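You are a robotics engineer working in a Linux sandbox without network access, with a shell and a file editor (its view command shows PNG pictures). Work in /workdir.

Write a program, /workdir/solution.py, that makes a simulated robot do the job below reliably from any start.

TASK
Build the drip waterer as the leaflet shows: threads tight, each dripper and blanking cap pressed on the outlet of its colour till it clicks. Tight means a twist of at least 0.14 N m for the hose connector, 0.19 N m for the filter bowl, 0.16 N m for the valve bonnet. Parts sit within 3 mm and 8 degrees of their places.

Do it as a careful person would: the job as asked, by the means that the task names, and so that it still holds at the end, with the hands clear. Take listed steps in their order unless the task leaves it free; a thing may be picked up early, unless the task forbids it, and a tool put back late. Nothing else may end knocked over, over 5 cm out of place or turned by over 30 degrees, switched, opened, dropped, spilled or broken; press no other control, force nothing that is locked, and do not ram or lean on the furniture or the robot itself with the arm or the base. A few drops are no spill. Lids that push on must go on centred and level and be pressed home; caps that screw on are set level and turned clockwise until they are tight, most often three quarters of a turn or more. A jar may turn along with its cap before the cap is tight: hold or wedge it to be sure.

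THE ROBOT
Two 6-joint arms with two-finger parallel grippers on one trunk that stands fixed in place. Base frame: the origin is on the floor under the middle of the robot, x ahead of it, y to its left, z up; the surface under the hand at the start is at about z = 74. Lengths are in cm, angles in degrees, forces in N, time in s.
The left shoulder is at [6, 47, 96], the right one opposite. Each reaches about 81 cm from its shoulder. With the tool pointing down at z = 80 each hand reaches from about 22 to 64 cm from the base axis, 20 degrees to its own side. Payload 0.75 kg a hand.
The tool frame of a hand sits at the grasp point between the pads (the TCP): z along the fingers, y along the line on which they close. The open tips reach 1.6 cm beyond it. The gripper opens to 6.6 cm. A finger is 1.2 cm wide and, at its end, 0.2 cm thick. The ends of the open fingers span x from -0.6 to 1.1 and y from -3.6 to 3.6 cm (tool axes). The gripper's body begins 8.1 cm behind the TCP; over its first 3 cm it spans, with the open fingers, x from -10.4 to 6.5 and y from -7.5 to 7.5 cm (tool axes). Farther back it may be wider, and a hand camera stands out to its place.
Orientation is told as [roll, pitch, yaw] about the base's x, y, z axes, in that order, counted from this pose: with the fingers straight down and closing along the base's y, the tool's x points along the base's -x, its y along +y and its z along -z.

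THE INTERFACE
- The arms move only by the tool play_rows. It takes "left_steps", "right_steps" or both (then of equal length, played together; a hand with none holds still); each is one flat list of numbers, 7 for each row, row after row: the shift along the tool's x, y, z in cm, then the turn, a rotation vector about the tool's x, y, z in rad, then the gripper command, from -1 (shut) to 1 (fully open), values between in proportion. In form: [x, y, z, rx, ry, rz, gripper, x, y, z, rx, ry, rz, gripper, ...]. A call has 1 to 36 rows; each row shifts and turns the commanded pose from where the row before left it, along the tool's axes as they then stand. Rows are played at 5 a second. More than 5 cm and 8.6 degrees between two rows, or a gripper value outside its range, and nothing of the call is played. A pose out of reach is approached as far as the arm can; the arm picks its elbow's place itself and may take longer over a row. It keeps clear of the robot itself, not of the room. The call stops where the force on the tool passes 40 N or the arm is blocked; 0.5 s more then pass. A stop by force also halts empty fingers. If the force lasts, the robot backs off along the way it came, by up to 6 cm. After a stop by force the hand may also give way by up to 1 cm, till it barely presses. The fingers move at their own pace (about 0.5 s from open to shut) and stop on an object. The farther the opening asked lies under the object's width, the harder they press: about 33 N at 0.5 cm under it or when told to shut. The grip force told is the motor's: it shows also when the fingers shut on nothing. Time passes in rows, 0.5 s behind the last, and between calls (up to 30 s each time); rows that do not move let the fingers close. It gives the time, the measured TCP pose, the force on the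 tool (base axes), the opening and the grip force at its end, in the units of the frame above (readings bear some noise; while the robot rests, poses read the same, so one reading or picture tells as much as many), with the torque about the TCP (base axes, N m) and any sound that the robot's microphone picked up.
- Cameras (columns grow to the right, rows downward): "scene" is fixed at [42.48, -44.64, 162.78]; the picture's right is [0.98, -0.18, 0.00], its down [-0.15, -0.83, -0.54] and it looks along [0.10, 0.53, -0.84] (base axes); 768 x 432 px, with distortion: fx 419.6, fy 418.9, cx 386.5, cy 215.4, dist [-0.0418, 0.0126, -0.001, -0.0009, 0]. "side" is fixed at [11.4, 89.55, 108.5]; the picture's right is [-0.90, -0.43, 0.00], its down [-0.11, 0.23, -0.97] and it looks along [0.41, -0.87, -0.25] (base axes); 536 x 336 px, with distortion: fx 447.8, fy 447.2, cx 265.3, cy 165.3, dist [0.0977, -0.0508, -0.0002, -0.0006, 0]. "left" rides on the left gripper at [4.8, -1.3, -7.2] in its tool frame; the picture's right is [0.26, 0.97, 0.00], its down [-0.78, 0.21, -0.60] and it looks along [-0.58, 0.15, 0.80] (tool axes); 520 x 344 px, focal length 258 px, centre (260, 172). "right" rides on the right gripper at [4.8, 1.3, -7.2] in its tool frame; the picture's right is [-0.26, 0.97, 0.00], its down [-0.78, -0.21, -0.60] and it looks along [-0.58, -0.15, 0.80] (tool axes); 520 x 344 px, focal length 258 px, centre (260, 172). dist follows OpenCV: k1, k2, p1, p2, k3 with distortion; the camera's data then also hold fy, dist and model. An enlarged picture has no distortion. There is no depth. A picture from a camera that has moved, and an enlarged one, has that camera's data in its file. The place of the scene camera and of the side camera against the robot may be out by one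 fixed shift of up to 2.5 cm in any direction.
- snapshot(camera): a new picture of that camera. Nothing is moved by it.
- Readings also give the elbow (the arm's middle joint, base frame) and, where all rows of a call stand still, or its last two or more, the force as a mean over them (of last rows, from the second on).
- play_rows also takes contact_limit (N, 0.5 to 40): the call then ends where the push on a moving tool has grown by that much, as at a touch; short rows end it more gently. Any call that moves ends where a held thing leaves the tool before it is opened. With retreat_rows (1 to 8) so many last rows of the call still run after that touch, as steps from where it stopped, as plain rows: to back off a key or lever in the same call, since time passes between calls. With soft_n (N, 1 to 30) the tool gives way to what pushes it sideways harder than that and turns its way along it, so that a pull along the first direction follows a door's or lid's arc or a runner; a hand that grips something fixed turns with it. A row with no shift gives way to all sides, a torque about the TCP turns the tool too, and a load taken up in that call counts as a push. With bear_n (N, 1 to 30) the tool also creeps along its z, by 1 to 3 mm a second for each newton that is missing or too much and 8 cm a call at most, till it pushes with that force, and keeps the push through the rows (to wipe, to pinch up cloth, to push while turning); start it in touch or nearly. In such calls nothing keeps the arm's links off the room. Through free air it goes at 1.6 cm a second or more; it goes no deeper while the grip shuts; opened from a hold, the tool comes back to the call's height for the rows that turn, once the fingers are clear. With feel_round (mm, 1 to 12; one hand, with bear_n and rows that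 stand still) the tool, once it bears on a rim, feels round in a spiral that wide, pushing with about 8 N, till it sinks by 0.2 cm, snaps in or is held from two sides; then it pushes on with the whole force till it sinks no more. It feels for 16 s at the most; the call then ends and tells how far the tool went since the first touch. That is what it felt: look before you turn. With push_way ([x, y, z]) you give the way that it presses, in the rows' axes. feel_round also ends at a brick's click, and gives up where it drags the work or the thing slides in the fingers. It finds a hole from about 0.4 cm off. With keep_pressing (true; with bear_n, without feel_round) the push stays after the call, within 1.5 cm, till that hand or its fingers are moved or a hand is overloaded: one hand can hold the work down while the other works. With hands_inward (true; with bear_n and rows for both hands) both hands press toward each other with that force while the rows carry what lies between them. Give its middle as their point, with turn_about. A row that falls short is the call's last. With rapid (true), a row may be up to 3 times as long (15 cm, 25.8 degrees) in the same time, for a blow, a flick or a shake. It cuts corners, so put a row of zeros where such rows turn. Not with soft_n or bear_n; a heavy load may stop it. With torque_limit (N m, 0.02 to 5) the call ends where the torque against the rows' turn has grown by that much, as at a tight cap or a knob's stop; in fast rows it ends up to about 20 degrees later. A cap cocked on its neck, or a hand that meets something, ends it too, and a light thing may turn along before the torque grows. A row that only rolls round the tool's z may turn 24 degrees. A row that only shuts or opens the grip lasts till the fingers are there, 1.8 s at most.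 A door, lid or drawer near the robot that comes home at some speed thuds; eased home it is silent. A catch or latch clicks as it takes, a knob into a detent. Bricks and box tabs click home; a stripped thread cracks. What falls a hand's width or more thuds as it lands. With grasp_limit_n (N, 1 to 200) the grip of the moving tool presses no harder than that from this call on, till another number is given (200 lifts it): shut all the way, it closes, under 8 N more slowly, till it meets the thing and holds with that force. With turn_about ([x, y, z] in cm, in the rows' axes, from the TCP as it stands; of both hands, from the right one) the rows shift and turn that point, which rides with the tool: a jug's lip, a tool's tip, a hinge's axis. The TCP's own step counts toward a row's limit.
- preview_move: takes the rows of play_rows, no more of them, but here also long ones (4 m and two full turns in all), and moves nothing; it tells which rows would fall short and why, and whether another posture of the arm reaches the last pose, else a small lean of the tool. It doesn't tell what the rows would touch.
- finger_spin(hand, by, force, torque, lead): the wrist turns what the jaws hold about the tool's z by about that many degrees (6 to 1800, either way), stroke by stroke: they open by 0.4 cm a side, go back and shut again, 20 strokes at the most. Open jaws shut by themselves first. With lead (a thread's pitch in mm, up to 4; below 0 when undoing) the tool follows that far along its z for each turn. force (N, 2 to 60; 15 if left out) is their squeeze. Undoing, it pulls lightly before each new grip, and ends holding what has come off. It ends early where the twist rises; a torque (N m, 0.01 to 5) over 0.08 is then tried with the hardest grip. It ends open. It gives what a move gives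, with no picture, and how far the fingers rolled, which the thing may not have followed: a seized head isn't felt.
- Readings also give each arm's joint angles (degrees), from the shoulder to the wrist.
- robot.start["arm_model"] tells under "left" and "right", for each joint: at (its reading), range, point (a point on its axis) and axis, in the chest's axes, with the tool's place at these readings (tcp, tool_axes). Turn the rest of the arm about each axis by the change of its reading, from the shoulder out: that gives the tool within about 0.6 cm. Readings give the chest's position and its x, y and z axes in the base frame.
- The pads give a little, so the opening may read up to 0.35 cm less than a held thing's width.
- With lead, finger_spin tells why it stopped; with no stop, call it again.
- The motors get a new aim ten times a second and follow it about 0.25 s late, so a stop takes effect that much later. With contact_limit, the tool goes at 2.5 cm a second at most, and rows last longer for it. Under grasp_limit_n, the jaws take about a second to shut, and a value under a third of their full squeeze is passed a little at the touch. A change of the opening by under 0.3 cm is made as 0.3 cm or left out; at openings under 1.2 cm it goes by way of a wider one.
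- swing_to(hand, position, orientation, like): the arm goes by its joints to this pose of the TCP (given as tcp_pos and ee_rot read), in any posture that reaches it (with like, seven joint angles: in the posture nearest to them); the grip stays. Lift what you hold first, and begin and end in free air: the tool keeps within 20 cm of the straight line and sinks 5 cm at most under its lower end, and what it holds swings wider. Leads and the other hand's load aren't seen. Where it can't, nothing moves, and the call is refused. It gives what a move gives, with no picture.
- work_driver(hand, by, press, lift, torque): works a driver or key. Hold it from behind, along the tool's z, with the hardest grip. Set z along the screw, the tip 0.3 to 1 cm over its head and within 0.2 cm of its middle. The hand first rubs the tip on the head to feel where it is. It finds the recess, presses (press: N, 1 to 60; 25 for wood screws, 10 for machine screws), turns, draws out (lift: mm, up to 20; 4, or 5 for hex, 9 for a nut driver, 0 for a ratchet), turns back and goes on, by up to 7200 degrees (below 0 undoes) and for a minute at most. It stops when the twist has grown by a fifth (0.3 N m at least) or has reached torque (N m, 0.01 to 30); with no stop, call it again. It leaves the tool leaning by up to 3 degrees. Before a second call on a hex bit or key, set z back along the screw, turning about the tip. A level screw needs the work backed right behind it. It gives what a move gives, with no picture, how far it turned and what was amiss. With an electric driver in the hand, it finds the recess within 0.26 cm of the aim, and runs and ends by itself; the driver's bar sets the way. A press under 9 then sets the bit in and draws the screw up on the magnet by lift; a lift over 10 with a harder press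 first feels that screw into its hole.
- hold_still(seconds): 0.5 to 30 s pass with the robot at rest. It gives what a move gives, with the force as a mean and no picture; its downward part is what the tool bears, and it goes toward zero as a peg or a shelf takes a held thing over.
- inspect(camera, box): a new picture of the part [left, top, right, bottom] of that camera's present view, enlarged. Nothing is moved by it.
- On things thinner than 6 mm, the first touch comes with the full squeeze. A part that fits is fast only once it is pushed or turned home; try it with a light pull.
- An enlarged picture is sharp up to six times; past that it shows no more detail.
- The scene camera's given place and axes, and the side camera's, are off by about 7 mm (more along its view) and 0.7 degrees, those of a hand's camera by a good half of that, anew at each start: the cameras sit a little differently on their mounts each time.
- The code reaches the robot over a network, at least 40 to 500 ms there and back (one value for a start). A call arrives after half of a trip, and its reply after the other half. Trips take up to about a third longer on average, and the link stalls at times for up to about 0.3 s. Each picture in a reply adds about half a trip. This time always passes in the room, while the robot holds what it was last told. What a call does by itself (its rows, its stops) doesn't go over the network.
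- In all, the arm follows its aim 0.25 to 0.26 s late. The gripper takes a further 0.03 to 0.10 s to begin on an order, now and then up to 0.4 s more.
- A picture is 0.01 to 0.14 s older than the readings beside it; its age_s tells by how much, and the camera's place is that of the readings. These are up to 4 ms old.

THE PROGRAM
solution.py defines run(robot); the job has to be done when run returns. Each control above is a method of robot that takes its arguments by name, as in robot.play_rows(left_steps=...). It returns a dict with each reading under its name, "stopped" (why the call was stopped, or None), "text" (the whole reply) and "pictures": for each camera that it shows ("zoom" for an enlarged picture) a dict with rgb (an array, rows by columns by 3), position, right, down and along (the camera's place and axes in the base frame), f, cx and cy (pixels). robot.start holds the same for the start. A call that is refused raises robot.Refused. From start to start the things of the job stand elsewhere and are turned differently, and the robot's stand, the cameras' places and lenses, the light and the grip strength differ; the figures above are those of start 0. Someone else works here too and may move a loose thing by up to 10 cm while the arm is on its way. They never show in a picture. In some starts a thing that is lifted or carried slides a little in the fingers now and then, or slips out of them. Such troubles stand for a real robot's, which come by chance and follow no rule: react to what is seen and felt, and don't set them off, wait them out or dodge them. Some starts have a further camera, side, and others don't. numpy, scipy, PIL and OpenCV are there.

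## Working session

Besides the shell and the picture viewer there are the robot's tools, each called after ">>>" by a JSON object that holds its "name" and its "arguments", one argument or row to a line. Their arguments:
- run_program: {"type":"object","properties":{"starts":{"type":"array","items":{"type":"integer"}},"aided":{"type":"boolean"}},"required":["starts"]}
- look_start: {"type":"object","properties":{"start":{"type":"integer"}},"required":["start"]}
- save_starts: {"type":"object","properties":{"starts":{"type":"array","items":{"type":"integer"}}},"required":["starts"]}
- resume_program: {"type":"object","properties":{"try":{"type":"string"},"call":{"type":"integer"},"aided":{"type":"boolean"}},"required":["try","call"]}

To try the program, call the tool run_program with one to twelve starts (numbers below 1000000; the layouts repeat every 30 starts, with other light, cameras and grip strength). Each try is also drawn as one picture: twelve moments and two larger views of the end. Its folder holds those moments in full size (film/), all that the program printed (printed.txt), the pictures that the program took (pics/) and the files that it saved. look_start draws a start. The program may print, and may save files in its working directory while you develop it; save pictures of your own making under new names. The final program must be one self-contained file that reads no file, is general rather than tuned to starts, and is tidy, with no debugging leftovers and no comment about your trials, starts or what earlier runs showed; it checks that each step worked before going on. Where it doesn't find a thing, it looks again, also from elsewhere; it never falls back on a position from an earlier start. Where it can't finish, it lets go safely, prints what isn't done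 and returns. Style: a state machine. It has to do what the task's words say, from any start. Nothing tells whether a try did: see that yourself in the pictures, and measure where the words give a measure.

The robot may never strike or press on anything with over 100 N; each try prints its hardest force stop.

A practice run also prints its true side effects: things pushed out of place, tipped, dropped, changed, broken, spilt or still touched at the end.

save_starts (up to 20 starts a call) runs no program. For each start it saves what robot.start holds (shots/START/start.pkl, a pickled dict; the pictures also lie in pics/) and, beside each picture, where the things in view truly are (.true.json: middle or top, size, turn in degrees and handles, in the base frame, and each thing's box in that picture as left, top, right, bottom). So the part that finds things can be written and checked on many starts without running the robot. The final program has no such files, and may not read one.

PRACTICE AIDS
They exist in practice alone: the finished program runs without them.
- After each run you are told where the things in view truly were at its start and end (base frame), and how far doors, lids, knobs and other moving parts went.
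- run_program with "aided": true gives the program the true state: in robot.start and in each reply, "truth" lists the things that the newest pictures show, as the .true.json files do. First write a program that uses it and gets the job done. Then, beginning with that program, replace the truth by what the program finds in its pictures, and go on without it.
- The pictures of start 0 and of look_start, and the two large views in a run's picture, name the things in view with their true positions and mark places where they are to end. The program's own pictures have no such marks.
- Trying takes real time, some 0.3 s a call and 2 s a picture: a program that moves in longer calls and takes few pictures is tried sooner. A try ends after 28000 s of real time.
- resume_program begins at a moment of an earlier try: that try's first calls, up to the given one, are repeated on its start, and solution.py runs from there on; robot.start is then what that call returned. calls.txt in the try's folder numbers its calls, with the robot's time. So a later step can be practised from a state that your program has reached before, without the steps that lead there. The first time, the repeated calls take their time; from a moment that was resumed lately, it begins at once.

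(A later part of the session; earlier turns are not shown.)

```bash
cd /workdir; cat src/h_job.py
```

```text
# ---------------------------------------------------------------- the job

class Step:
    """A step of the leaflet.

    The part's foot is free above the height clear, meets its seat at entry, and stops at rest."""

    def __init__(self, stage, kind, seat, clear, entry, rest, twist=None):
        self.stage, self.kind, self.seat, self.twist = stage, kind, np.array(seat, float), twist
        self.clear, self.entry, self.rest = clear, entry, rest
        self.clicks = kind in RIGHT_KINDS
        self.combing, self.fast, self.tries = 0.24 if self.clicks else 0.0, False, 0


def leaflet_steps(outlet_kinds):
    """The steps in their order; the twists are readings, which hold the wrist's friction too."""
    tap, filter_, valve = ((PORTS[name][0], 0, SEAT_Z) for name in ("tap", "filter", "valve"))
    steps = [Step(1, SCREEN, filter_, NECK_Z, NECK_Z, SEAT_Z),
             Step(2, BOWL, filter_, 11.0, NECK_Z, 6.7, twist=0.36),
             Step(3, PISTON, valve, NECK_Z, NECK_Z, SEAT_Z),
             Step(4, SPRING, np.add(valve, 2.4 * UP), 9.2, 9.2, 8.2),
             Step(5, BONNET, valve, 10.2, NECK_Z, 6.4, twist=0.32),
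             Step(6, CONNECTOR, tap, NECK_Z, NECK_Z, 6.4, twist=0.30)]
    steps += [Step(8 if kind is CAP else 7, kind, (*outlet, SEAT_Z), 6.8, 6.8, 5.8)
              for outlet, kind in zip(OUTLETS, outlet_kinds)]
    return sorted(steps, key=lambda step: step.stage)


# Views of the manifold: place along it, distance, then tilt, yaw and spin of the tool in degrees.
CALIBRATION_VIEWS = [(0, 38, 5, 0, 0), (-3, 30, 25, 20, 0), (0, 28, 0, 0, 70), (3, 28, 0, 0, 140), (0, 26, 20, -30, 40),
                     (-3, 24, -10, 0, 0), (0, 28, 20, 30, -50), (3, 30, 0, 0, -110), (0, 22, 10, 0, -20)]
# Views of an arm's part of the table: bearing from the middle of that part in degrees, reach, spin of the tool.
TABLE_VIEWS = [(0, 38, 0), (0, 54, 0), (0, 69, 0), (22, 62, 20), (22, 44, 20), (-22, 44, -20), (-22, 62, -20),
               (0, 74, 30), (0, 48, 60), (35, 55, 0), (-35, 55, 0)]
# Rounds of such views: distance, then added bearing and spin in degrees.
SURVEY_ROUNDS = [(34, 0, 0), (27, 11, 40), (30, -11, -40)]
# Close views of a part that may have fallen over: tilt, yaw and spin of the tool in degrees.
CLOSE_VIEWS = [(0, 0, 0), (25, 50, 0), (25, -50, 0), (0, 0, 130)]
# So far a part may sink home by itself where the fingers can't go deeper.
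LAST_DROP = 0.15
# Where a held part fits less well than this, it may have tipped or slid down: its modes are widened by so much.
SLIPS = [(0.68, (1.5, 1, 1.2, 4, 1)), (0.58, (3.5, 1, 3, 3.5, 1))]
LOOSE_FIT = np.diag([1, 1, 1, 0.05, 0.05, 0.05]) ** 2


def held_modes(kind):
    """How a part may sit off its expected place between the pads."""
    pivot, pitch, roll = kind.tips + 0.6, 2 * DEG, 0.7 * DEG
    return np.array([(0.2, 0, 0, 0, 0, 0), (0, 0.1, 0, 0, 0, 0), (0, 0, 0.25, 0, 0, 0),
                     (-pivot * pitch, 0, 0, 0, pitch, 0), (0, pivot * roll, 0, roll, 0, 0)])


class GiveUp(Exception):
    """The job can't be finished."""


class Job:
    """The state machine: each state does one thing, checks it and names the next state."""

    def __init__(self, robot):
        self.robot, self.arms = robot, [Arm(robot, "left"), Arm(robot, "right")]
        self.calibration, self.room = Calibration(self.arms), Room()
        self.arm, self.steps, self.rings = None, None, [[] for _ in OUTLETS]
        self.part = self.step = self.spot = self.grip = self.place = self.pull_plan = None
        self.held = self.grasped = self.taken = self.pitches = None
        self.counts, self.lacking, self.sighted, self.released = collections.Counter(), [], False, False

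    def run(self):
        state = self.calibrate
        while state is not None:
            try:
                self.count("states", 600, "too many attempts")
                state = state()
            except Dropped:
                state = self.after_drop
            except (Obstructed, self.robot.Refused):
                state = self.after_bump
            except GiveUp as reason:
                state = self.give_up(reason)

    # ------------------------------------------------------------ helpers

    def count(self, what, limit, reason):
        self.counts[what] += 1
        if self.counts[what] > limit:
            raise GiveUp(reason)
        return self.counts[what] - 1

    def use(self, arm):
        """Gives the table to this arm."""
        other = self.arms[arm is self.arms[0]]
        if self.arm is not arm:
            self.arm = other
            other.park()
        self.arm = arm
        return arm

    def arm_for(self, kind):
        return self.arms[kind in RIGHT_KINDS]

    def view(self, target, distance, tilt=0, yaw=0, spin=0):
        """A picture of the target from a new viewpoint, or None where the arm can't get there."""
        pose = viewpoint(self.arm, np.asarray(target, float), distance, tilt * DEG, yaw * DEG, spin * DEG)
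        if pose is None:
            return None
        self.arm.opening = FULL_OPENING
        self.arm.travel(pose)
        return self.arm.photograph()

    def enlarged(self, picture, kind, middle):
        """An enlarged picture of a part with its middle at this point of the camera's frame."""
        return self.arm.photograph(picture.box(middle, kind.height / 2 + kind.radius + 1))

    def sharp(self, picture, kind, pose):
        """The picture that a part near this pose in the camera's frame is best measured in."""
        return self.enlarged(picture, kind, apply(pose, kind.height / 2 * UP)) if kind is SPRING else picture

    def see_resting(self, picture, kind, pose, spread):
        return fit_resting(self.sharp(picture, kind, inverse(picture.pose) @ pose), kind, pose, spread)

    def see_manifold(self, picture, added=()):
        """Measures the manifold near its last place; tells whether it is there."""
        guess, covariance = self.calibration.expect(self.arm)
        mounted = self.room.mounted_cylinders(added)
        for search in (False, True)[int(np.trace(covariance[:3, :3]) > 0.3 ** 2):]:
            start = search_manifold(picture, guess, covariance + 0.02 * LOOSE_FIT, mounted) if search else None
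            pose, information, matched, expected = fit_manifold([picture], guess, LOOSE_FIT, mounted, start)
            if matched > (max(0.42 * expected, 25) if search else max(0.3 * expected, 10)):
                self.calibration.add(self.arm, pose, information)
                self.room.manifold = self.calibration.manifold
                picture.pose = self.arm.pose @ self.arm.camera
                for ring, colours in zip(self.rings, ring_colours(picture, pose, mounted)):
                    ring += list(colours)
                return True
        return False

    def find_manifold(self):
        """Looks for the manifold from high above, with no idea of where it stands."""
        for x, y, yaw in [(52, 11, 25), (60, 11, 0), (44, 11, 25), (52, 22, 10), (52, 0, 40)]:
            picture = self.view((x, y, TABLE), 46, 5, yaw)
            place = spot_manifold(picture) if picture else None
            for turned in (0, np.pi) if place else ():
                pose = on_table(place[0], place[1], place[2] + turned)
                self.calibration.relocate(pose, 2.0 if self.room.manifold is None else 1.0, 4 * DEG)
                if self.see_manifold(picture):
                    return
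        raise GiveUp("the manifold can't be found")

    def measure_manifold(self, views):
        """Looks at the manifold from these viewpoints, and searches for it where it has gone."""
        misses = 0
        for along, distance, *angles in views:
            picture = self.view(apply(self.room.manifold, (along + 2 - 4 * self.arm.sign, -1, 4)), distance, *angles)
            misses = 0 if picture is None or self.see_manifold(picture) else misses + 1
            if misses == 2:
                self.find_manifold()

    def see_seated(self, picture, above=0.0):
        """Measures the manifold, and how far the part stands off its seat; None where it isn't there."""
        step = self.step
        self.calibration.relocate(self.room.manifold, 0.4, 1.2 * DEG)
        self.see_manifold(picture, [(step.kind, step.seat)])
        seat = self.room.manifold @ frame(None, step.seat)
        seen, support = self.see_resting(picture, step.kind, shifted(seat, above * UP), 0.4 + above / 2)
        return (inverse(seat) @ seen)[:3, 3] if support > 0.42 else None

    def see_held(self):
        """Measures the part in the fingers, and the manifold under it; tells whether the part is there."""
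        picture, kind = self.arm.photograph(), self.part.kind
        if self.arm.width < kind.radius:
            raise Dropped("the fingers are empty")
        sharp = self.sharp(picture, kind, self.held)
        pose, support = fit_part(sharp, kind, self.grasped, held_modes(kind))
        for enough, widths in SLIPS:
            if support < enough:
                slid, better = fit_part(sharp, kind, self.held, held_modes(kind) * np.transpose([widths]))
                if better > max(support + 0.08, 0.45) and (inverse(self.held) @ slid)[2, 3] < 0.7:
                    self.grasped, pose, support = slid, slid, better
        if support > 0.45:
            self.held = pose
        else:
            self.room.upset.add(kind)
        picture.hide(apply(self.held, kind.hull()), 0.01)
        if self.step is not None and self.see_manifold(picture):
            self.sighted = True
        return support > 0.45

    def foot(self):
        """The foot of the held part in the manifold's frame."""
        return (inverse(self.room.manifold) @ self.arm.pose @ self.arm.camera @ self.held)[:3, 3]

    def hover(self):
        """The tool's pose straight over its grip, with the tips just above the part."""
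        pose = self.place @ self.grip
        top = apply(self.place, self.part.kind.hull())[:, 2].max()
        return shifted(pose, (top + 0.7 - apply(pose, FINGER[:2])[:, 2].min()) * UP)

    def holding(self, position, yaw):
        """The tool's pose that has the held part upright at the position."""
        return frame(rot_z(yaw), position) @ inverse(self.arm.camera @ self.held)

    def let_go(self, lift=4.0):
        self.arm.unload()
        self.arm.set_fingers(self.arm.width + 0.9)
        self.held = None
        self.arm.lift(lift)

    def plan_freeing(self, part, shunned=()):
        """Plans to move a part, or else a neighbour that keeps the fingers from it; tells whether that can be done."""
        self.count("moves", 25, "there is no room to take the " + part.kind.name)
        plan = plan_move(self.arm_for(part.kind), self.room, part, shunned)
        alone = plan or plan_move(self.arm_for(part.kind), self.room.only(part), part, shunned)
        if alone and not plan:
            points = apply(alone.place @ alone.grip, gripper_points(round(2 * part.kind.radius + 1.4, 1)))
            shunned = [*shunned, *points[points[:, 2] < TABLE + 8]]
            gaps = {other: self.room.only(other).clearance(points) for other in self.room.loose if other is not part}
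            for other in sorted(gaps, key=gaps.get):
                if gaps[other] < 1.3 and not plan:
                    plan = plan_move(self.arm_for(other.kind), self.room, other, shunned)
        if plan:
            self.step, (self.part, self.grip, self.place, self.spot, self.pitches) = None, plan
        return bool(plan)

    # ------------------------------------------------------------ states

    def calibrate(self):
        """Finds the manifold, and by it the errors of both arms and their cameras; reads the rings."""
        for arm in self.arms[::-1]:
            self.use(arm)
            if self.room.manifold is None:
                self.find_manifold()
            self.measure_manifold(CALIBRATION_VIEWS)
        self.steps = leaflet_steps(outlet_kinds(self.rings))
        return self.choose

    def missing(self, kinds):
        return [kind for kind in kinds if sum(step.kind is kind for step in self.steps)
                > sum(part.kind is kind for part in self.room.loose)]

    def survey(self):
        """Looks over the table for the parts whose places aren't known, each time from other places."""
        self.count("surveys", 20, "parts can't be found")
        distance, swerve, twirl = SURVEY_ROUNDS[self.counts["vain surveys"] % len(SURVEY_ROUNDS)]
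        for arm, kinds in zip(self.arms, (LEFT_KINDS, RIGHT_KINDS)):
            for bearing, reach, spin in TABLE_VIEWS:
                if self.missing(kinds):
                    self.use(arm)
                    way = rot_z(((bearing + swerve) * arm.sign + (-8 if arm.sign > 0 else 33)) * DEG)[:, 0]
                    picture = self.view((*(arm.shoulder + reach * way)[:2], TABLE), distance, 0, 0, spin + twirl)
                    if picture is not None:
                        self.room.update(TableView(picture, self.room))
        self.lacking = self.missing(LEFT_KINDS + RIGHT_KINDS)
        self.room.upset.update(self.lacking)
        if self.lacking:
            self.count("vain surveys", 5, "the %s can't be found" % self.lacking[0].name)
        return self.choose

    def examine(self):
        """Looks closely from several sides whether a part is there, and whether it stands, lies or stands on its head."""
        part, pictures = self.part, []
        self.use(self.arm_for(part.kind))
        for angles in CLOSE_VIEWS:
            picture = self.view(part.middle, 20, *angles)
            if picture is not None:
                pictures.append(self.enlarged(picture, part.kind, apply(inverse(picture.pose), part.middle)))
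        pose, support = fit_posture(pictures, part) if pictures else (None, 0.0)
        if support > 0.55:
            part.pose, part.examined = pose, True
        else:
            self.room.doubt(part)
        return self.choose

    def choose(self):
        """Decides what is to be done next."""
        if not self.steps:
            return self.finish
        if self.released:
            return self.recheck
        self.part = next((part for part in self.room.loose if part.kind in self.room.upset and not part.examined), None)
        if self.part is not None:
            return self.examine
        due = [step.kind for step in self.steps if step.stage == self.steps[0].stage]
        if (any(kind not in self.lacking for kind in self.missing(LEFT_KINDS + RIGHT_KINDS))
                or not any(part.kind in due for part in self.room.loose)):
            return self.survey
        seats = [step.seat for step in self.steps]
        if reach_lacking(self.room.manifold, self.arms, seats) > (0.9 if self.counts["pulls"] < 4 else 1.8):
            self.pull_plan = plan_pull(self.arms, self.room, seats)
            if self.pull_plan is None:
                raise GiveUp("the manifold is out of reach")
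            blocking = in_the_way(self.room, self.pull_plan[-1])
            if not blocking:
                return self.pull
< truncated lines 296-319 >
...elf.room.loose if norm(part.middle - self.part.middle) < 10])
        return self.relocate

    def pull(self):
        """Pulls the manifold nearer by one of its ports; a long way in stages, as it may swivel."""
        self.count("pulls", 9, "the manifold can't be pulled into reach")
        arm, pose, opening, shift, sweep = self.pull_plan
        self.use(arm).opening = opening
        self.part = None
        hover = shifted(pose, 3.3 * UP)
        arm.travel(hover)
        arm.settle(hover, across=0.12)
        before = self.room.manifold
        if not self.see_manifold(arm.photograph()) or norm((self.room.manifold - before)[:3, 3]) > 0.4:
            return self.relocate
        arm.sink_to(pose[2, 3])
        arm.set_fingers(0, FULL_SQUEEZE)
        start = arm.pose[:3, 3]
        with contextlib.suppress(Dropped, Obstructed):
            arm.drag(shift / np.ceil(norm(shift) / LONGEST_PULL))
        gone = int(np.clip(round((arm.pose[:3, 3] - start) @ unit(shift)), 0, len(sweep) - 1))
        arm.set_fingers(opening)
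        self.room.manifold = sweep[gone]
        return self.relocate

    def relocate(self):
        """Measures the manifold anew after it has moved, and forgets the parts that it may have touched."""
        self.calibration.relocate(self.room.manifold, 1.2, 5 * DEG)
        self.measure_manifold(CALIBRATION_VIEWS[0::4])
        self.room.forget([part for part in self.room.loose
                          if plate_distance(self.room.manifold, part.middle) < part.kind.radius + 0.6])
        return self.choose

    def approach(self):
        """Looks at the part and its neighbours from above, comes over it and looks again."""
        arm, part, kind = self.use(self.arm_for(self.part.kind)), self.part, self.part.kind
        yaw = (0, 25, -25)[self.count(("approaches", kind), 24, "the " + kind.name + " can't be taken") % 3]
        picture = self.view(part.middle, 23, 0, yaw)
        if picture and any(norm(other.middle - part.middle) < 14 for other in self.room.update(TableView(picture, self.room))):
            return self.choose
        self.place[:3, 3] = part.pose[:3, 3]
        arm.opening = 2 * kind.radius + 1.4
        arm.travel(self.hover())
        seen, support = self.see_resting(arm.photograph(), kind, self.place, 0.35)
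        if support < 0.4:
            self.room.doubt(part)
            return self.choose
        if support < 0.6 and not part.examined:
            self.room.upset.add(kind)
            return self.choose
        seen[2, 3] = self.place[2, 3] + np.clip(seen[2, 3] - self.place[2, 3], -0.3, 0.3)
        self.place = seen if part.lying else frame(self.place[:3, :3], seen[:3, 3])
        return self.take

    def take(self):
        """Grips the part and lifts it."""
        arm, kind = self.arm, self.part.kind
        arm.settle(self.hover(), across=0.08)
        arm.sink_to((self.place @ self.grip)[2, 3])
        arm.set_fingers(0, kind.squeeze)
        if abs(arm.width - 2 * kind.radius) > 0.45:
            arm.set_fingers(max(arm.width, 2 * kind.radius) + 1.4)
            self.room.doubt(self.part)
            return self.choose
        self.room.loose.remove(self.part)
        held = inverse(arm.pose) @ self.place
        axis = unit(held[:3, 2] * (1, 0, 1))
        held = frame(np.transpose([np.cross((0, 1, 0), axis), (0, 1, 0), axis]), held[:3, 3] * (1, 0, 1))
        self.held = self.grasped = self.taken = inverse(arm.camera) @ held
        arm.lift(2.5)
        return self.set_down if self.step is None else self.carry

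    def set_down(self):
        """Stands the held part on a free spot of the table."""
        arm, part, self.step = self.arm, self.part, None
        self.see_held()
        spots = [*([] if self.spot is None else [self.spot]), *free_spots(arm, self.room, part),
                 np.append(part.middle[:2], TABLE)]
        for pitch, held, spot in itertools.product(self.pitches, (self.held, self.taken), spots):
            place = landing(arm, self.room, part, spot, pitch, inverse(arm.camera @ held))
            if place is not None:
                break
        else:
            raise GiveUp("there is no room to set down the " + part.kind.name)
        self.held = self.grasped = held
        arm.travel(shifted(place @ inverse(arm.camera @ held), 2.5 * UP))
        self.see_held()
        goal = place @ inverse(arm.camera @ self.held)
        arm.settle(shifted(goal, 1.0 * UP), across=0.4)
        arm.sink_to(goal[2, 3] - 0.05)
        part.pose, part.moved, part.examined = part.kind.resting(arm.pose @ arm.camera @ self.held), True, False
        self.room.loose.append(part)
        self.let_go()
        return self.choose

    def carry(self):
        """Brings the held part over its seat."""
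        arm, step = self.arm, self.step
        self.count(("carries", step), 6, "the " + step.kind.name + " can't be brought to its place")
        seat = apply(self.room.manifold, (*step.seat[:2], step.rest + LAST_DROP))
        place = stance(arm, self.room, seat, inverse(arm.camera @ self.held), arm.width + 0.7,
                       step.clear - step.rest + 3)[1]
        if place is None:
            return self.set_down
        self.place = place
        arm.travel(self.holding(seat + (step.clear - step.rest + 1.5) * UP, heading(place[:, 0])))
        self.calibration.relocate(self.room.manifold, 0.15, 0.4 * DEG)
        self.sighted = False
        return self.align

    def align(self):
        """Sets the part's foot just over its seat, by eye; a snug part starts where the combing begins."""
        arm, step = self.arm, self.step
        outward = self.room.manifold[:3, :3].T @ rot_z(arm.bearing(arm.pose[:3, 3]))[:, 0]
        aim = np.append(step.seat[:2], step.clear + 0.7) - 0.75 * step.combing * outward
        for attempt in range(5):
            if not self.see_held():
                return self.set_down
            if not self.sighted:
                return self.look_wider
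            goal = self.holding(apply(self.room.manifold, aim), heading(self.place[:, 0]))
            miss = self.foot() - aim
            if attempt and norm(miss[:2]) < 0.08 + 0.015 * attempt and abs(miss[2]) < 0.3:
                break
            lowest = shifted(goal, (step.rest + LAST_DROP - aim[2]) * UP)
            room = self.room.clearance(apply(lowest, gripper_points(round(arm.width, 1))))
            if room < self.room.margin - 0.2 or arm.joints_for(goal)[2] < AIM_LOW[2] + 8 * DEG:
                return self.set_down
            arm.settle(goal, (arm.camera @ self.held)[:3, 3], across=0.07, tries=5)
        return self.insert

    def look_wider(self):
        """Looks for the manifold from higher up; where it has gone, sets the part down and searches."""
        self.count("lost", 8, "the manifold can't be seen")
        for _ in range(2):
            self.arm.lift(4.5)
            self.see_held()
            if self.sighted:
                return self.align
        self.set_down()
        return self.relocate

    def insert(self):
        """Lowers the part lightly onto its seat and checks that it went in."""
        arm, step = self.arm, self.step
        arm.snapped = False
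        floor = arm.pose[2, 3] - self.foot()[2]
        if step.clear > step.entry:
            arm.sink_to(floor + step.entry + 0.35)
        inside = max(step.entry - 0.27, step.rest + 0.15)
        if step.combing:
            arm.comb((arm.camera @ self.held)[:3, 3], TABLE + inside, step.combing)
        else:
            arm.feel_down(floor + max(step.entry - 0.6, step.rest - 0.1))
        if self.foot()[2] < inside:
            arm.sink_to(floor + step.rest)
        self.see_held()
        askew = angle_between((arm.pose @ arm.camera @ self.held)[:3, 2], UP) > 9 * DEG
        if (askew or self.foot()[2] > step.rest + 0.35) and not arm.snapped:
            tries = self.count(("inserts", step), 8, "the " + step.kind.name + " doesn't go in")
            step.combing = min(0.24 + 0.04 * tries, 0.36)
            arm.lift(step.clear + 1.2 - self.foot()[2])
            return self.align
        self.released, step.fast = True, arm.snapped if step.clicks else not step.twist
        self.let_go(step.kind.height - step.kind.tips + 1)
        return self.check if step.fast else self.press if step.clicks else self.screw

    def press(self):
        """Presses the part down with the finger tips till it clicks."""
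        arm, step, kind = self.arm, self.step, self.step.kind
        step.tries += 1
        axes = self.place[:3, :3] @ self.grip[:3, :3]
        corner = np.array([0.45 if angle_between(axes[:, 2], -UP) > 4 * DEG else 0.0, 0.0, TIP])
        touch = frame(axes, apply(self.room.manifold, step.seat) + (kind.levels[2] + 0.1) * UP - axes @ corner)
        hover = shifted(touch, (kind.height - kind.levels[2] + 0.7) * UP)
        arm.set_fingers(0.9 if kind is CAP else 1.2, 10)
        arm.settle(hover, corner, across=0.07, tries=6)
        arm.sink_to(touch[2, 3] + 0.3)
        with contextlib.suppress(Dropped, Obstructed):
            arm.feel_down(touch[2, 3] - 0.15)
            arm.press_home(corner)
        step.fast = arm.snapped
        arm.unload()
        arm.lift(hover[2, 3] + 0.8 - arm.pose[2, 3])
        return self.check

    def screw(self):
        """Turns the part clockwise, stroke by stroke, till it is tight."""
        arm, step, kind = self.arm, self.step, self.step.kind
        strokes = plan_strokes(arm, self.room, apply(self.room.manifold, step.seat), kind)
        step.tries += 1
        if strokes is None:
            raise GiveUp("the " + kind.name + " can't be turned")
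        seated, first, last = strokes
        opening, slack, turned = 2 * kind.radius + 0.6, step.rest - step.seat[2], 0.0
        arm.opening = opening + 0.3
        hover = shifted(seated, (slack + kind.height - kind.tips + 0.7) * UP)
        arm.swing(shifted(hover, 1.5 * UP))
        arm.settle(hover, across=0.06)
        while turned < 4.6 * 2 * np.pi:
            arm.sink_to(seated[2, 3] + slack * max(1 - turned / (6 * np.pi), 0))
            arm.set_fingers(0, FULL_SQUEEZE)
            if abs(arm.width - 2 * kind.radius) > 0.45:
                arm.set_fingers(max(opening, arm.width + 0.6))
                break
            begin, stroke = arm.joints[5], last - arm.joints[5]
            free = arm.push(-slack * stroke / (6 * np.pi) * UP, roll=stroke, roll_step=8 * DEG, torque_limit=0.17)
            step.fast = (not free or arm.twist > 0.6 * step.twist) and self.tighten(last + 6 * DEG)
            turned += arm.joints[5] - begin
            arm.set_fingers(opening)
            if step.fast:
                break
            arm.push((0, 0, 0), roll=first - arm.aim[5])
        arm.lift(kind.height - kind.tips + 1)
        return self.check

    def tighten(self, last):
        """Turns on in small steps while the twist keeps up; tells whether the part is tight."""
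        arm, low, high = self.arm, 0, 0
        while arm.joints[5] < last and low < 4 and high < 2:
            high = high + 1 if arm.twist > self.step.twist else 0
            low = low + 1 if arm.twist < 0.45 * self.step.twist else 0
            if high < 2:
                arm.push((0, 0, 0), roll=(0.7 if high else 3) * DEG)
        return high == 2

    def check(self):
        """Looks whether the part is home on its seat."""
        seen = self.see_seated(self.arm.photograph())
        return self.tick_off if self.step.fast and seen is not None and norm(seen) < 0.45 else self.recheck

    def recheck(self):
        """Looks at the seat from above; goes on with the part where it is there, else searches for it."""
        arm, step, kind = self.use(self.arm_for(self.step.kind)), self.step, self.step.kind
        slack = 0.0 if step.fast else step.rest - step.seat[2]
        for yaw in (0, 30, -30):
            picture = self.view(apply(self.room.manifold, step.seat + kind.height / 2 * UP), 18, 10, yaw)
            seen = None if picture is None else self.see_seated(picture, slack / 2)
            if seen is not None and norm(seen[:2]) < 0.45:
                break
        else:
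            if step.fast and step.tries:
                return self.tick_off
            self.released = step.fast = False
            self.room.upset.add(kind)
            return self.choose
        if step.twist and seen[2] > 0.35:
            step.fast = False
        if step.fast or step.tries >= 4:
            return self.tick_off
        self.place[:3, 3] = apply(self.room.manifold, step.seat)
        arm.travel(shifted(self.place @ self.grip, (kind.height + 2) * UP))
        return self.press if step.clicks else self.screw

    def tick_off(self):
        """Closes the step."""
        if not self.step.fast:
            print("Not done: the %s is on its seat, but not fast." % self.step.kind.name)
        self.room.mounted.append((self.step.kind, self.step.seat))
        self.steps.remove(self.step)
        self.released, self.room.margin = False, USUAL_MARGIN
        return self.choose

    def after_drop(self):
        """Looks round where the part has slipped out; where that was over its seat, it may be on it."""
        self.count("drops", 8, "parts keep slipping from the fingers")
        arm, step, below = self.arm, self.step, np.append(self.arm.pose[:2, 3], TABLE)
        held, self.held = self.held, None
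        arm.rise()
        if held is not None:
            self.room.upset.add(self.part.kind)
            if step is not None and norm((apply(self.room.manifold, step.seat) - below)[:2]) < 3:
                self.released, step.fast = True, not (step.clicks or step.twist)
            for yaw in (0, 45, -45):
                picture = self.view(below, 30, 0, yaw) if self.missing([self.part.kind]) else None
                if picture is not None:
                    self.room.update(TableView(picture, self.room))
        return self.choose

    def after_bump(self):
        """Backs off from whatever stopped the arm."""
        self.count("bumps", 10, "the arm keeps being stopped")
        if self.held is None:
            self.arm.set_fingers(max(self.arm.opening, self.arm.width + 0.6))
        self.arm.rise()
        if self.held is not None:
            return self.set_down
        return self.calibrate if self.steps is None else self.relocate

    def finish(self):
        """Takes the hands clear."""
        for arm in self.arms:
            arm.park()

    def give_up(self, reason):
        """Lets go safely and tells what isn't done."""
        print("Not finished: %s. Not done: %s." % (
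            reason, ", ".join(step.kind.name for step in self.steps) if self.steps else "all steps"))
        with contextlib.suppress(Dropped, Obstructed, GiveUp, self.robot.Refused):
            if self.held is not None:
                self.set_down()
            self.arm.set_fingers(max(self.arm.opening, self.arm.width + 0.6))
            self.finish()


def run(robot):
    Job(robot).run()
```

```bash
cd /workdir; sed -n 292,322p src/h_job.py; cat src/a_geometry.py src/b_picture.py
```

```text
                raise GiveUp("the manifold is out of reach")
            blocking = in_the_way(self.room, self.pull_plan[-1])
            if not blocking:
                return self.pull
            swept = np.vstack([apply(pose, BORDER_POINTS[::2]) for pose in self.pull_plan[-1]])
            return self.approach if any(self.plan_freeing(part, swept) for part in blocking) else self.pull
        options, self.spot, self.pitches = [], None, [0.0]
        for step, part in itertools.product(self.steps, self.room.loose):
            if step.stage == self.steps[0].stage and part.kind is step.kind and part.upright:
                cost, grip, place = plan_transfer(self.arm_for(part.kind), self.room, part,
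                                                  apply(self.room.manifold, step.seat), step.clear - step.rest + 3)
                options.append((cost, step, part, grip, place))
        if not options:
            fallen = [part for part in self.room.loose if part.kind in due]
            self.part = fallen[0]
            return self.approach if any(self.plan_freeing(part) for part in fallen) else self.look_again
        cost, self.step, self.part, self.grip, self.place = min(
            options, key=lambda option: option[0] + 0.8 * option[1].seat[0] - 10 * min(option[2].score, 1.5))
        if cost == np.inf or (cost > 9 and not self.part.moved):
            if not self.plan_freeing(self.part) and cost == np.inf:
                return self.look_again
        return self.approach

    def look_again(self):
        """Where there is no way to take a part, looks at its corner anew and makes do with less room."""
        tries = self.count(("cramped", self.part.kind), 4, "there is no way to take the " + self.part.kind.name)
        self.room.margin = 0.1 - 0.15 * tries
        self.room.forget([part for part in self.room.loose if norm(part.middle - self.part.middle) < 10])
        return self.relocate

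    def pull(self):
"""Builds the drip waterer of the leaflet with a two-armed robot.

Lengths are in cm, angles in rad and forces in N.  Poses are 4 x 4 matrices.
"""
import collections
import contextlib
import functools
import itertools

import cv2
import numpy as np
from scipy.spatial import ConvexHull
from scipy.spatial.transform import Rotation

DEG = np.pi / 180
TABLE = 74.0
UP = np.array([0.0, 0.0, 1.0])
TOOL_DOWN = np.diag([-1.0, 1.0, -1.0])


# ---------------------------------------------------------------- geometry

def rot_x(a):
    c, s = np.cos(a), np.sin(a)
    return np.array([[1, 0, 0], [0, c, -s], [0, s, c]])


def rot_y(a):
    c, s = np.cos(a), np.sin(a)
    return np.array([[c, 0, s], [0, 1, 0], [-s, 0, c]])


def rot_z(a):
    c, s = np.cos(a), np.sin(a)
    return np.array([[c, -s, 0], [s, c, 0], [0, 0, 1]])


def turn(vector):
    return Rotation.from_rotvec(vector).as_matrix()


def turn_vector(matrix):
    return Rotation.from_matrix(matrix).as_rotvec()


def frame(rotation=None, position=(0, 0, 0)):
    pose = np.eye(4)
    if rotation is not None:
        pose[:3, :3] = rotation
    pose[:3, 3] = position
    return pose


def inverse(pose):
    return frame(pose[:3, :3].T, -pose[:3, :3].T @ pose[:3, 3])


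def apply(pose, points):
    return np.asarray(points, float) @ pose[:3, :3].T + pose[:3, 3]


def step_pose(step):
    """The pose made of a shift step[:3] and a turn step[3:]."""
    return frame(turn(step[3:]), step[:3])


def pose_step(pose):
    return np.concatenate([pose[:3, 3], turn_vector(pose[:3, :3])])


def shifted(pose, shift):
    return frame(pose[:3, :3], pose[:3, 3] + shift)


def norm(vector):
    return float(np.linalg.norm(vector))


def unit(vectors):
    vectors = np.asarray(vectors, float)
    return vectors / np.maximum(np.linalg.norm(vectors, axis=-1, keepdims=True), 1e-9)


def wrap(angle):
    return (angle + np.pi) % (2 * np.pi) - np.pi


def heading(vector):
    return float(np.arctan2(vector[1], vector[0]))


def angle_between(a, b):
    return float(np.arccos(np.clip(unit(a) @ unit(b), -1, 1)))


def turn_onto(a, b):
    """The smallest turn that takes direction a to direction b."""
    return turn(unit(np.cross(a, b)) * angle_between(a, b))


def circle(count):
    a = (np.arange(count) + 0.5) * 2 * np.pi / count
    return np.stack([np.cos(a), np.sin(a), 0 * a], -1)


def on_table(x, y, yaw=0.0):
    return frame(rot_z(yaw), (x, y, TABLE))


# ---------------------------------------------------------------- pictures

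TONES = np.array([[0.2, 0.6, 0.4], [0.2, -0.6, 0.4], [0.2, 0.0, -0.8]], np.float32)


class Picture:
    """A picture with its pinhole model; points are given in the camera's frame."""

    def __init__(self, data):
        self.f, self.centre = float(data["f"]), np.array([data["cx"], data["cy"]]) - 0.5
        self.rgb = np.ascontiguousarray(data["rgb"], np.uint8)
        if "dist" in data:
            seen = np.array([[self.f, 0, self.centre[0]], [0, data.get("fy", self.f), self.centre[1]], [0, 0, 1]])
            ideal = seen.copy()
            ideal[1, 1] = self.f
            self.rgb = cv2.undistort(self.rgb, seen, np.array(data["dist"], float), None, ideal)
        u, _, v = np.linalg.svd(np.array([data["right"], data["down"], data["along"]], float).T)
        self.pose = frame(u @ v, data["position"])
        self.size = np.array(self.rgb.shape[1::-1])
        self.colour = cv2.GaussianBlur(self.rgb.astype(np.float32), (0, 0), 0.6)
        self.value = self.colour.max(axis=2)
        self.tones = self.colour @ TONES
        self.hidden, self.solids = np.zeros(self.value.shape, np.uint8), []

    def project(self, points):
        return self.centre + self.f * points[..., :2] / np.maximum(points[..., 2:], 0.5)

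    def rays(self, pixels):
        flat = (np.asarray(pixels, float) - self.centre) / self.f
        return np.concatenate([flat, np.ones_like(flat[..., :1])], -1)

    def box(self, point, radius):
        """The part of the picture that shows a ball about the point."""
        half = min(self.f * radius / point[2], self.size.min() / 2)
        middle = np.clip(self.project(point), half, self.size - half)
        return [int(edge) for edge in (*middle - half, *middle + half)]

    def hide(self, points, margin):
        """Marks the convex hull of the points as a thing in the way."""
        self.solids.append(ConvexHull(points).equations)
        hull = cv2.convexHull(np.round(self.project(points)).astype(np.int32))
        cv2.fillConvexPoly(self.hidden, hull, 1)
        cv2.polylines(self.hidden, [hull], True, 1, max(1, int(round(2 * margin * self.f))))

    def shows(self, pixels, border=2):
        inside = np.all((pixels >= border) & (pixels <= self.size - 1 - border), axis=-1)
        spot = np.clip(np.round(pixels), 0, self.size - 1).astype(int)
        return inside & (self.hidden[spot[..., 1], spot[..., 0]] == 0)

    def sees(self, points):
        """Which points lie in view, with no marked thing before them."""
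        pixels = self.project(points)
        seen = np.all((pixels >= 2) & (pixels <= self.size - 3), axis=-1) & (points[:, 2] > 2)
        for faces in self.solids:
            rate = points @ faces[:, :3].T
            crossing = -faces[:, 3] / np.where(np.abs(rate) < 1e-9, 1e-9, rate)
            enter, leave = np.where(rate < 0, crossing, 0).max(1), np.where(rate < 0, 1, crossing).min(1)
            seen &= enter > np.minimum(leave, 0.98)
        return seen


def sample(image, pixels):
    """Image values at a 2-d array of pixel positions."""
    return cv2.remap(image, np.ascontiguousarray(pixels, np.float32), None, cv2.INTER_LINEAR,
                     borderMode=cv2.BORDER_REPLICATE)


def peak(scores, offsets):
    """Place and height of the maximum of each row, and whether it lies inside the row."""
    rows = np.arange(len(scores))
    best = scores.argmax(axis=1)
    mid = np.clip(best, 1, scores.shape[1] - 2)
    a, b, c = scores[rows, mid - 1], scores[rows, mid], scores[rows, mid + 1]
    fraction = np.clip(0.5 * (a - c) / np.minimum(a - 2 * b + c, -1e-9), -1, 1)
    return offsets[mid] + fraction * (offsets[1] - offsets[0]), b, best == mid


def normal_rows(picture, points, normals):
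    """How the pixels move along their normals with a shift and a turn about the camera."""
    x, y, z = points.T
    by_shift = picture.f / z[:, None] * np.stack(
        [normals[:, 0], normals[:, 1], -(normals[:, 0] * x + normals[:, 1] * y) / z], -1)
    return np.hstack([by_shift, np.cross(points, by_shift)])


def image_normals(picture, points, tangents):
    along = unit(picture.project(points + 0.01 * tangents) - picture.project(points))
    return np.stack([along[:, 1], -along[:, 0]], -1)


def hits_cylinder(points, eye, centre, radius, top):
    """Whether an upright cylinder stands between each point and the eye above it."""
    way = eye - points
    last = np.clip((top - points[:, 2]) / np.maximum(way[:, 2], 1e-6), 0, 1)
    start = points[:, :2] - centre
    t = np.clip(-(start * way[:, :2]).sum(1) / np.maximum((way[:, :2] ** 2).sum(1), 1e-9), 0, last)
    return (last > 0) & (np.linalg.norm(start + t[:, None] * way[:, :2], axis=1) < radius)


def hits_box(points, eye, low, high):
    way = eye - points
    way = np.where(np.abs(way) < 1e-9, 1e-9, way)
    a, b = (low - points) / way, (high - points) / way
    enter, leave = np.minimum(a, b).max(axis=1), np.maximum(a, b).min(axis=1)
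    return (enter < leave) & (leave > 0) & (enter < 1)
```

```bash
cd /workdir; cat src/d_parts.py
```

```text
# ---------------------------------------------------------------- the parts
# A part's frame: origin in the middle of its foot, z along its axis.

class Kind:
    """A kind of part: a stack of (radius, top, colour) cylinders with holes in its foot and top, and how it is gripped.

    Its key colour tells it best from the table; the allowance is for edges that show poorly."""

    def __init__(self, name, stack, holes, tips, squeeze, key=None, allowance=0.0):
        self.name, self.tips, self.squeeze, self.allowance = name, tips, squeeze, allowance
        self.mouth, self.bore = holes
        self.radii = np.array([layer[0] for layer in stack])
        self.levels = np.array([0.0] + [layer[1] for layer in stack])
        self.colours = [layer[2] for layer in stack]
        self.radius, self.height, self.key = self.radii.max(), self.levels[-1], key or self.colours[-1]
        self.skin, self.skin_colours, self.skin_areas = map(np.array, zip(*self.patches()))
        shoulder = self.levels[1:][self.radii > 0.7 * self.radius].max()
        self.waist, self.blunt = shoulder / 2, shoulder > self.height - 0.3
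        self.halo = np.array([(self.radius + 0.35) * way + (way[0] < 0) * shoulder * UP for way in circle(12)
                              if way[0] > -0.9 or self.blunt]
                             + [(0, side * (self.radius + 0.35), share * shoulder) for side in (-1, 1) for share in (0.3, 0.7)])
        # Groups of ways to rest on the table: standing, lying, and on its head where that looks different.
        self.postures = [[np.eye(4)], [frame(rot_z(yaw * DEG)) @ self.posture(90 * DEG) for yaw in range(0, 360, 15)]]
        self.postures += [[self.posture(np.pi)]] if self.blunt and not self.bore else []

    def patches(self):
        """Patches of the side toward +x and of both ends: place, colour, and area as seen from +x, +z and -z."""
        for k, (radius, low, high, colour) in enumerate(self.layers()):
            count, inner = max(1, round((high - low) / 0.6)), self.radii[k + 1:].max(initial=self.bore)
            for row, share in itertools.product(range(count), (-0.7, -0.25, 0.25, 0.7)):
                place = radius * np.sqrt(1 - share ** 2), radius * share, low + (row + 0.5) * (high - low) / count
                yield place, colour, (radius * (high - low) / count / 2, 0, 0)
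            for share, way in itertools.product((0.35, 0.7) if radius > inner + 0.1 else (), circle(8)):
                area = (radius ** 2 - inner ** 2) * 0.375 * share
                yield (inner + share * (radius - inner)) * way + high * UP, colour, (0, area, 0)
        for way in circle(8):
            yield (self.radii[0] + self.mouth) / 2 * way, self.colours[-1], (0, 0, (self.radii[0] ** 2 - self.mouth ** 2) * np.pi / 8)
        for way in circle(4) if self.bore else ():
            colour = "black" if self.key in HUES else "hollow"
            yield 0.5 * self.bore * way + self.height * UP, colour, (0, np.pi * self.bore ** 2 / 4, 0)

    def layers(self):
        return zip(self.radii, self.levels[:-1], self.levels[1:], self.colours)

    def hull(self):
        return np.vstack([circle(12) * radius + level * UP for radius, *levels, _ in self.layers() for level in levels])

    def posture(self, pitch):
        """The part's frame when it touches the table at this pitch, with its waist over the origin."""
        lowest = min((level - self.waist) * np.cos(pitch) - radius * abs(np.sin(pitch))
                     for radius, *levels, _ in self.layers() for level in levels)
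        return frame(rot_y(pitch), -lowest * UP) @ frame(None, -self.waist * UP)

    def resting(self, pose):
        """The nearest pose in which the part stands, lies or stands on its head on the table."""
        pitch = np.round(angle_between(pose[:3, 2], UP) / (np.pi / 2)) * np.pi / 2
        return on_table(*apply(pose, self.waist * UP)[:2], heading(pose[:, 2])) @ self.posture(pitch)

    def hides(self, points, eye):
        """Whether the part stands between each point and the eye."""
        way = eye - points
        rise = np.where(np.abs(way[:, 2]) < 1e-6, 1e-6, way[:, 2])
        nearest = -(points[:, :2] * way[:, :2]).sum(1) / np.maximum((way[:, :2] ** 2).sum(1), 1e-9)
        hidden = np.zeros(len(points), bool)
        for radius, low, high, _ in self.layers():
            ends = np.clip(np.sort([(low + 0.01 - points[:, 2]) / rise, (high - 0.01 - points[:, 2]) / rise], 0), 0, 1)
            closest = points[:, :2] + np.clip(nearest, *ends)[:, None] * way[:, :2]
            hidden |= (ends[1] > ends[0]) & (np.linalg.norm(closest, axis=1) < radius - 0.01)
        return hidden

    def edges(self, eye, spacing=0.16):
        """Points and tangents on the rims, colour borders and flanks that the eye sees."""
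        rims = [(self.radii[0], 0.0), (self.radii[-1], self.height)]
        rims += [hole for hole in [(self.mouth, 0.0), (self.bore, self.height)] if hole[0]]
        rims += [(max(self.radii[k - 1:k + 1]), self.levels[k]) for k in range(1, len(self.radii))]
        points, tangents = [], []
        for radius, level in rims:
            ways = circle(int(2 * np.pi * radius / spacing))
            points.append(ways * radius + level * UP)
            tangents.append(np.cross(UP, ways))
        for radius, low, high, _ in self.layers():
            if norm(eye[:2]) > 1.5 * radius:
                levels = np.arange(low + spacing, high - spacing / 2, spacing)[:, None]
                for side in (-1, 1):
                    angle = heading(eye) + side * np.arccos(radius / norm(eye[:2]))
                    points.append(radius * rot_z(angle)[:, 0] + levels * UP)
                    tangents.append(np.tile(UP, (len(levels), 1)))
        points, tangents = np.vstack(points), np.vstack(tangents)
        seen = ~self.hides(points, eye)
        return points[seen], tangents[seen]


SCREEN = Kind("filter screen", [(1.35, 0.57, "ivory"), (1.32, 2.3, "slate"), (1.35, 2.87, "ivory"),
                                (1.32, 4.63, "slate"), (1.37, 5.2, "ivory")], (1.13, 1.13), 2.8, 14, "hollow", 0.1)
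BOWL = Kind("filter bowl", [(2.41, 5.98, "teal"), (2.24, 6.2, "teal")], (1.95, 0), 3.4, 25)
PISTON = Kind("valve piston", [(0.83, 0.37, "brass"), (0.88, 0.67, "black"), (0.86, 2.39, "brass"),
                               (0.39, 3.28, "brass"), (0.3, 3.4, "brass")], (0, 0), 1.45, 16)
SPRING = Kind("valve spring", [(0.69, 2.0, "steel")], (0.53, 0.53), 0.7, 8, allowance=0.2)
BONNET = Kind("valve bonnet", [(1.815, 4.9, "pale"), (1.63, 5.1, "grey")], (1.36, 0), 3.2, 25)
CONNECTOR = Kind("hose connector", [(1.62, 1.7, "orange"), (1.45, 1.9, "orange"), (0.79, 2.7, "orange"),
                                    (0.98, 2.9, "orange"), (0.79, 3.62, "orange"), (0.88, 3.82, "black"),
                                    (0.8, 4.18, "orange"), (0.72, 4.3, "orange")], (1.08, 0.43), 0.6, 25)
DRIPPERS = {colour: Kind(colour + " dripper", [(1.22, 1.8, colour), (1.04, 2.0, colour), (0.3, 2.95, colour),
                                               (0.2, 3.1, colour)], (0.55, 0), 0.65, 200)
            for colour in ("red", "green", "yellow", "blue")}
CAP = Kind("blanking cap", [(0.98, 1.6, "pale"), (0.78, 1.8, "white")], (0.55, 0), 0.55, 200)
LEFT_KINDS = [SCREEN, BOWL, PISTON, SPRING, BONNET, CONNECTOR]
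RIGHT_KINDS = [*DRIPPERS.values(), CAP]


def visible_edges(picture, kind, pose):
    """The edges of a part (its pose in the camera's frame) that the picture can show."""
    points, tangents = kind.edges(inverse(pose)[:3, 3])
    keep = picture.sees(apply(pose, points))
    return points[keep], tangents[keep]


def visible_skin(picture, kind, pose):
    """Points of the part's own colour that the picture can show, with their shares of its area."""
    eye = inverse(pose)[:3, 3]
    points = kind.skin @ rot_z(heading(eye)).T
    areas = kind.skin_areas @ (norm(eye[:2]), max(eye[2] - kind.height, 0), max(-eye[2], 0))
    keep = picture.sees(apply(pose, points)) & ~kind.hides(points, eye) & ~np.isin(kind.skin_colours, ("black", "hollow"))
    return points[keep], areas[keep] / max(areas[keep].sum(), 1e-6)


def window(picture, kind, pose, margin):
    """The rows and columns of the picture about a part, their corner, and the pixels to the cm."""
    middle = apply(pose, kind.height / 2 * UP)
    scale = picture.f / max(middle[2], 3)
    half = 1.3 * scale * (np.hypot(kind.radius, kind.height / 2) + margin)
    low = np.clip(picture.project(middle) - half, 0, picture.size - 8).astype(int)
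    high = np.clip(picture.project(middle) + half, low + 8, picture.size).astype(int)
    return (slice(low[1], high[1]), slice(low[0], high[0])), low, scale


def edge_field(tones, scale):
    """The thin edges of a picture, as vectors of twice their angle."""
    tones = cv2.GaussianBlur(tones, (0, 0), max(0.4, 0.025 * scale))
    dx, dy = (cv2.Sobel(tones, cv2.CV_32F, *order, scale=0.125) for order in ((1, 0), (0, 1)))
    field = np.dstack([(dx * dx - dy * dy).sum(2), 2 * (dx * dy).sum(2)])
    around = cv2.dilate(np.linalg.norm(field, axis=2), np.ones((max(3, int(0.1 * scale) | 1),) * 2, np.uint8))
    return field / (around + (80 / max(scale, 20)) ** 2)[..., None]


def projections(picture, pose, steps, points):
    """The pixels of a part's points for each of these steps from its pose."""
    turns = pose[:3, :3] @ Rotation.from_rotvec(steps[:, 3:]).as_matrix()
    return picture.project(points @ turns.transpose(0, 2, 1) + apply(pose, steps[:, :3])[:, None])


def evolve(score, modes, blurs):
    """The weights of the modes (steps of one standard deviation) that score best, bred on ever sharper pictures."""
    random = np.random.default_rng(0)
    draws = random.normal(size=(1200, len(modes))) * 1.2
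    draws[0] = 0
    for blur in blurs:
        elite = draws[np.argsort(0.5 * (draws ** 2).sum(1) - score(draws @ modes, blur))[:25]]
        floor = (0.4 * blur / np.abs(modes * (1, 1, 1, 2, 2, 2)).max(1)).clip(0, 0.3)
        children = random.multivariate_normal(0 * elite[0], 0.3 * np.cov(elite.T) + np.diag(floor ** 2), 300)
        draws = np.vstack([elite, np.repeat(elite, 12, 0) + children])
    return elite[0]


def search_part(picture, kind, guess, modes):
    """Coarse weights of the modes that fit the part's edges and colour to the picture."""
    points, tangents = visible_edges(picture, kind, guess)
    if len(points) < 10:
        return np.zeros(len(modes))
    spread = np.linalg.norm(modes[:, :3], axis=1).max()
    region, corner, scale = window(picture, kind, guess, 3 * spread)
    field, tint = edge_field(picture.tones[region], scale), Shades(picture.colour[region]).roughly(kind.key)
    skin, areas = visible_skin(picture, kind, guess)

    def score(steps, blur):
        soft = cv2.GaussianBlur(field, (0, 0), max(blur * scale, 0.5)) * (blur / 0.035) ** 0.7
        pixels = projections(picture, guess, steps, points)
        along = unit(projections(picture, guess, steps, points + 0.01 * tangents) - pixels)
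        found = sample(np.pad(soft, ((1, 1), (1, 1), (0, 0))), pixels - corner + 1)
        match = found[..., 0] * (along[..., 1] ** 2 - along[..., 0] ** 2) - 2 * found[..., 1] * along.prod(-1)
        coloured = sample(tint, projections(picture, guess, steps, skin) - corner) @ areas if len(skin) else 0
        return 60 * match.mean(1) + 50 * np.minimum(coloured, 0.7)

    return evolve(score, modes, np.geomspace(np.clip(0.35 * spread, 0.06, 0.2), 0.035, 5))


COIL, WIRE = 0.62, 0.09


def coil_probes(picture, pose):
    """Points of the spring with weights: either side of its outline, and on and inside its nearer end's wire."""
    eye, ways = inverse(pose)[:3, 3], circle(32)
    levels = sorted((WIRE, SPRING.height - WIRE), key=lambda level: abs(eye[2] - level))
    near, far = (COIL * ways + level * UP for level in levels)
    front = ways @ eye > COIL
    sides = [COIL * rot_z(heading(eye) + side * np.pi / 2)[:, 0] + level * UP
             for side in (-1, 1) for level in np.linspace(*levels, 8)]
    points = np.vstack([near[~front], far[front], sides])
    tangents = np.vstack([np.cross(UP, ways[~front]), np.cross(UP, ways[front]), np.tile(UP, (len(sides), 1))])
    normals = unit(np.cross(tangents, eye - points))
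    normals *= np.sign((normals * (points - SPRING.height / 2 * UP)).sum(1))[:, None]
    seen = picture.sees(apply(pose, points))
    outline = [(points + (WIRE + side * depth) * normals)[seen] for side in (-1, 1) for depth in (0.05, 0.18)]
    inward = unit(np.cross(np.cross(UP, ways), eye - near))
    inward *= -np.sign((inward * ways).sum(1))[:, None]
    ring = [near, near + 1.3 * WIRE * inward, near - 1.3 * WIRE * inward]
    return ((np.vstack(outline), np.repeat([0.5, 0.5, -0.5, -0.5], seen.sum()) / max(seen.sum(), 0.7 * len(seen))),
            (np.vstack(ring), np.repeat([1, -0.5, -0.5], len(ways)) / len(ways)))


def fit_coil(picture, guess, modes):
    """The spring's pose in an enlarged picture, by its outline's roughness and its wire's glint, and its support."""
    spread = np.linalg.norm(modes[:, :3], axis=1).max()
    region, corner, scale = window(picture, SPRING, guess, 3 * spread)
    light = np.log(picture.colour[region].min(axis=2) + 12)
    disc = cv2.getStructuringElement(cv2.MORPH_ELLIPSE, (int(0.22 * scale) | 1,) * 2)
    filled, bared = (cv2.morphologyEx(light, way, disc) for way in (cv2.MORPH_CLOSE, cv2.MORPH_OPEN))
    steel = Shades(picture.colour[region]).roughly("steel")
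    maps = ramp(filled - bared, 0.1, 0.4) * steel, (light - bared) / np.maximum(filled - bared, 0.3) * steel

    def matches(steps, blur):
        probes = coil_probes(picture, guess @ step_pose(steps[0]))
        return [sample(cv2.GaussianBlur(image, (0, 0), blur * scale), projections(picture, guess, steps, points) - corner)
                @ weights if len(points) else np.zeros(len(steps)) for image, (points, weights) in zip(maps, probes)]

    blurs = np.geomspace(np.clip(0.4 * spread, 0.08, 0.2), 0.015, 8)
    step = evolve(lambda steps, blur: np.dot((100, 100), matches(steps, blur)), modes, blurs) @ modes
    global DBG
    DBG = np.ravel(matches(step[None], 0.015))
    return guess @ step_pose(step), float(np.dot((0.6, 0.6), DBG))


def part_marks(picture, kind, pose, reach):
    """The part's edge points, their image normals and how far (cm) the picture's edges lie off them."""
    model, tangents = visible_edges(picture, kind, pose)
    if len(model) < 10:
        return np.zeros((0, 3)), np.zeros((0, 2)), np.zeros((0, 2)), np.zeros(0, bool)
    points = apply(pose, model)
    pixels, normals = picture.project(points), image_normals(picture, points, tangents @ pose[:3, :3].T)
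    scale = picture.f / points[:, 2]
    offsets, span, flank = np.linspace(-1, 1, 15), np.maximum(reach * scale, 1.6), np.maximum(0.03 * scale, 0.8)
    places = pixels[:, None] + (offsets * span[:, None])[..., None] * normals[:, None]
    across, along = (normals * flank[:, None])[:, None], (normals[:, ::-1] * (-1, 1) * 0.05 * scale[:, None])[:, None]
    step = sum(sample(picture.tones, places + k * along + across) - sample(picture.tones, places + k * along - across)
               for k in (-1, 0, 1)) / 3
    place, height, inner = peak(np.linalg.norm(step, axis=2) * (1 - 0.3 * offsets ** 2), offsets)
    return model, normals, pixels + (place * span)[:, None] * normals, inner & (height > 4)


def likeness(picture, kind, pose):
    """The share of the part's visible surface that has about its colour."""
    skin, areas = visible_skin(picture, kind, pose)
    if not len(skin):
        return 0.0
    return float(Shades(sample(picture.colour, picture.project(apply(pose, skin))[None])[0]).roughly(kind.key) @ areas)


def fit_part(picture, kind, guess, modes):
    """The part's pose in the camera's frame, and the share of its edges that the picture bears out."""
    if kind is SPRING and picture.f > 40 * guess[2, 3]:
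        return fit_coil(picture, guess, modes)
    weights, support = search_part(picture, kind, guess, modes), 0.0
    expected = 0.9 * len(visible_edges(picture, kind, guess)[0])
    for reach in (0.12, 0.09, 0.07, 0.06):
        model, normals, found, good = part_marks(picture, kind, guess @ step_pose(weights @ modes), reach)
        if not len(model):
            return guess, 0.0
        for _ in range(3):
            pose = guess @ step_pose(weights @ modes)
            points = apply(pose, model)
            scale = picture.f / points[:, 2]
            miss = ((found - picture.project(points)) * normals).sum(1) / scale
            by_shift = normal_rows(picture, points, normals)[:, :3] / scale[:, None] @ pose[:3, :3]
            rows = np.hstack([by_shift, np.cross(model, by_shift)]) @ modes.T
            tolerance = np.maximum(0.45 * reach, 0.6 / scale)
            trust = good / (1 + (miss / tolerance) ** 2) ** 2 / (2 * tolerance) ** 2
            weights = weights + np.linalg.solve(rows.T @ (rows * trust[:, None]) + np.eye(len(modes)),
                                                rows.T @ (miss * trust) - weights)
            support = float(np.sum(good & (np.abs(miss) < 1.3 * tolerance)) / max(len(model), expected))
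    pose = guess @ step_pose(weights @ modes)
    return pose, support * float(ramp(likeness(picture, kind, pose), 0.3, 0.6))


def fit_resting(picture, kind, pose, spread):
    """Fits a part that rests on something, near this pose in the base frame."""
    steps = [np.append(way * spread, 0 * way) for way in np.diag([1, 1, 0.5]) @ pose[:3, :3]]
    turns = np.diag([0.01, 0.01, 0.3 * spread * (abs(pose[2, 2]) < 0.7)]) @ pose[:3, :3]
    steps += [np.append(np.cross(kind.waist * UP, way), way) for way in turns if norm(way)]
    seen, support = fit_part(picture, kind, inverse(picture.pose) @ pose, np.array(steps))
    return picture.pose @ seen, support


def fit_posture(pictures, part):
    """The way of resting near the part's place that the pictures bear out best: its pose and its mean support."""
    kind, fits = part.kind, []
    below = np.append(apply(part.pose, kind.waist * UP)[:2], TABLE)
    for posture in itertools.chain(*kind.postures):
        poses, supports = zip(*[fit_resting(picture, kind, shifted(posture, below), 0.35) for picture in pictures])
        fits.append((kind.resting(poses[np.argmax(supports)]), np.mean(supports)))
    return max(fits, key=lambda fit: fit[1])
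```

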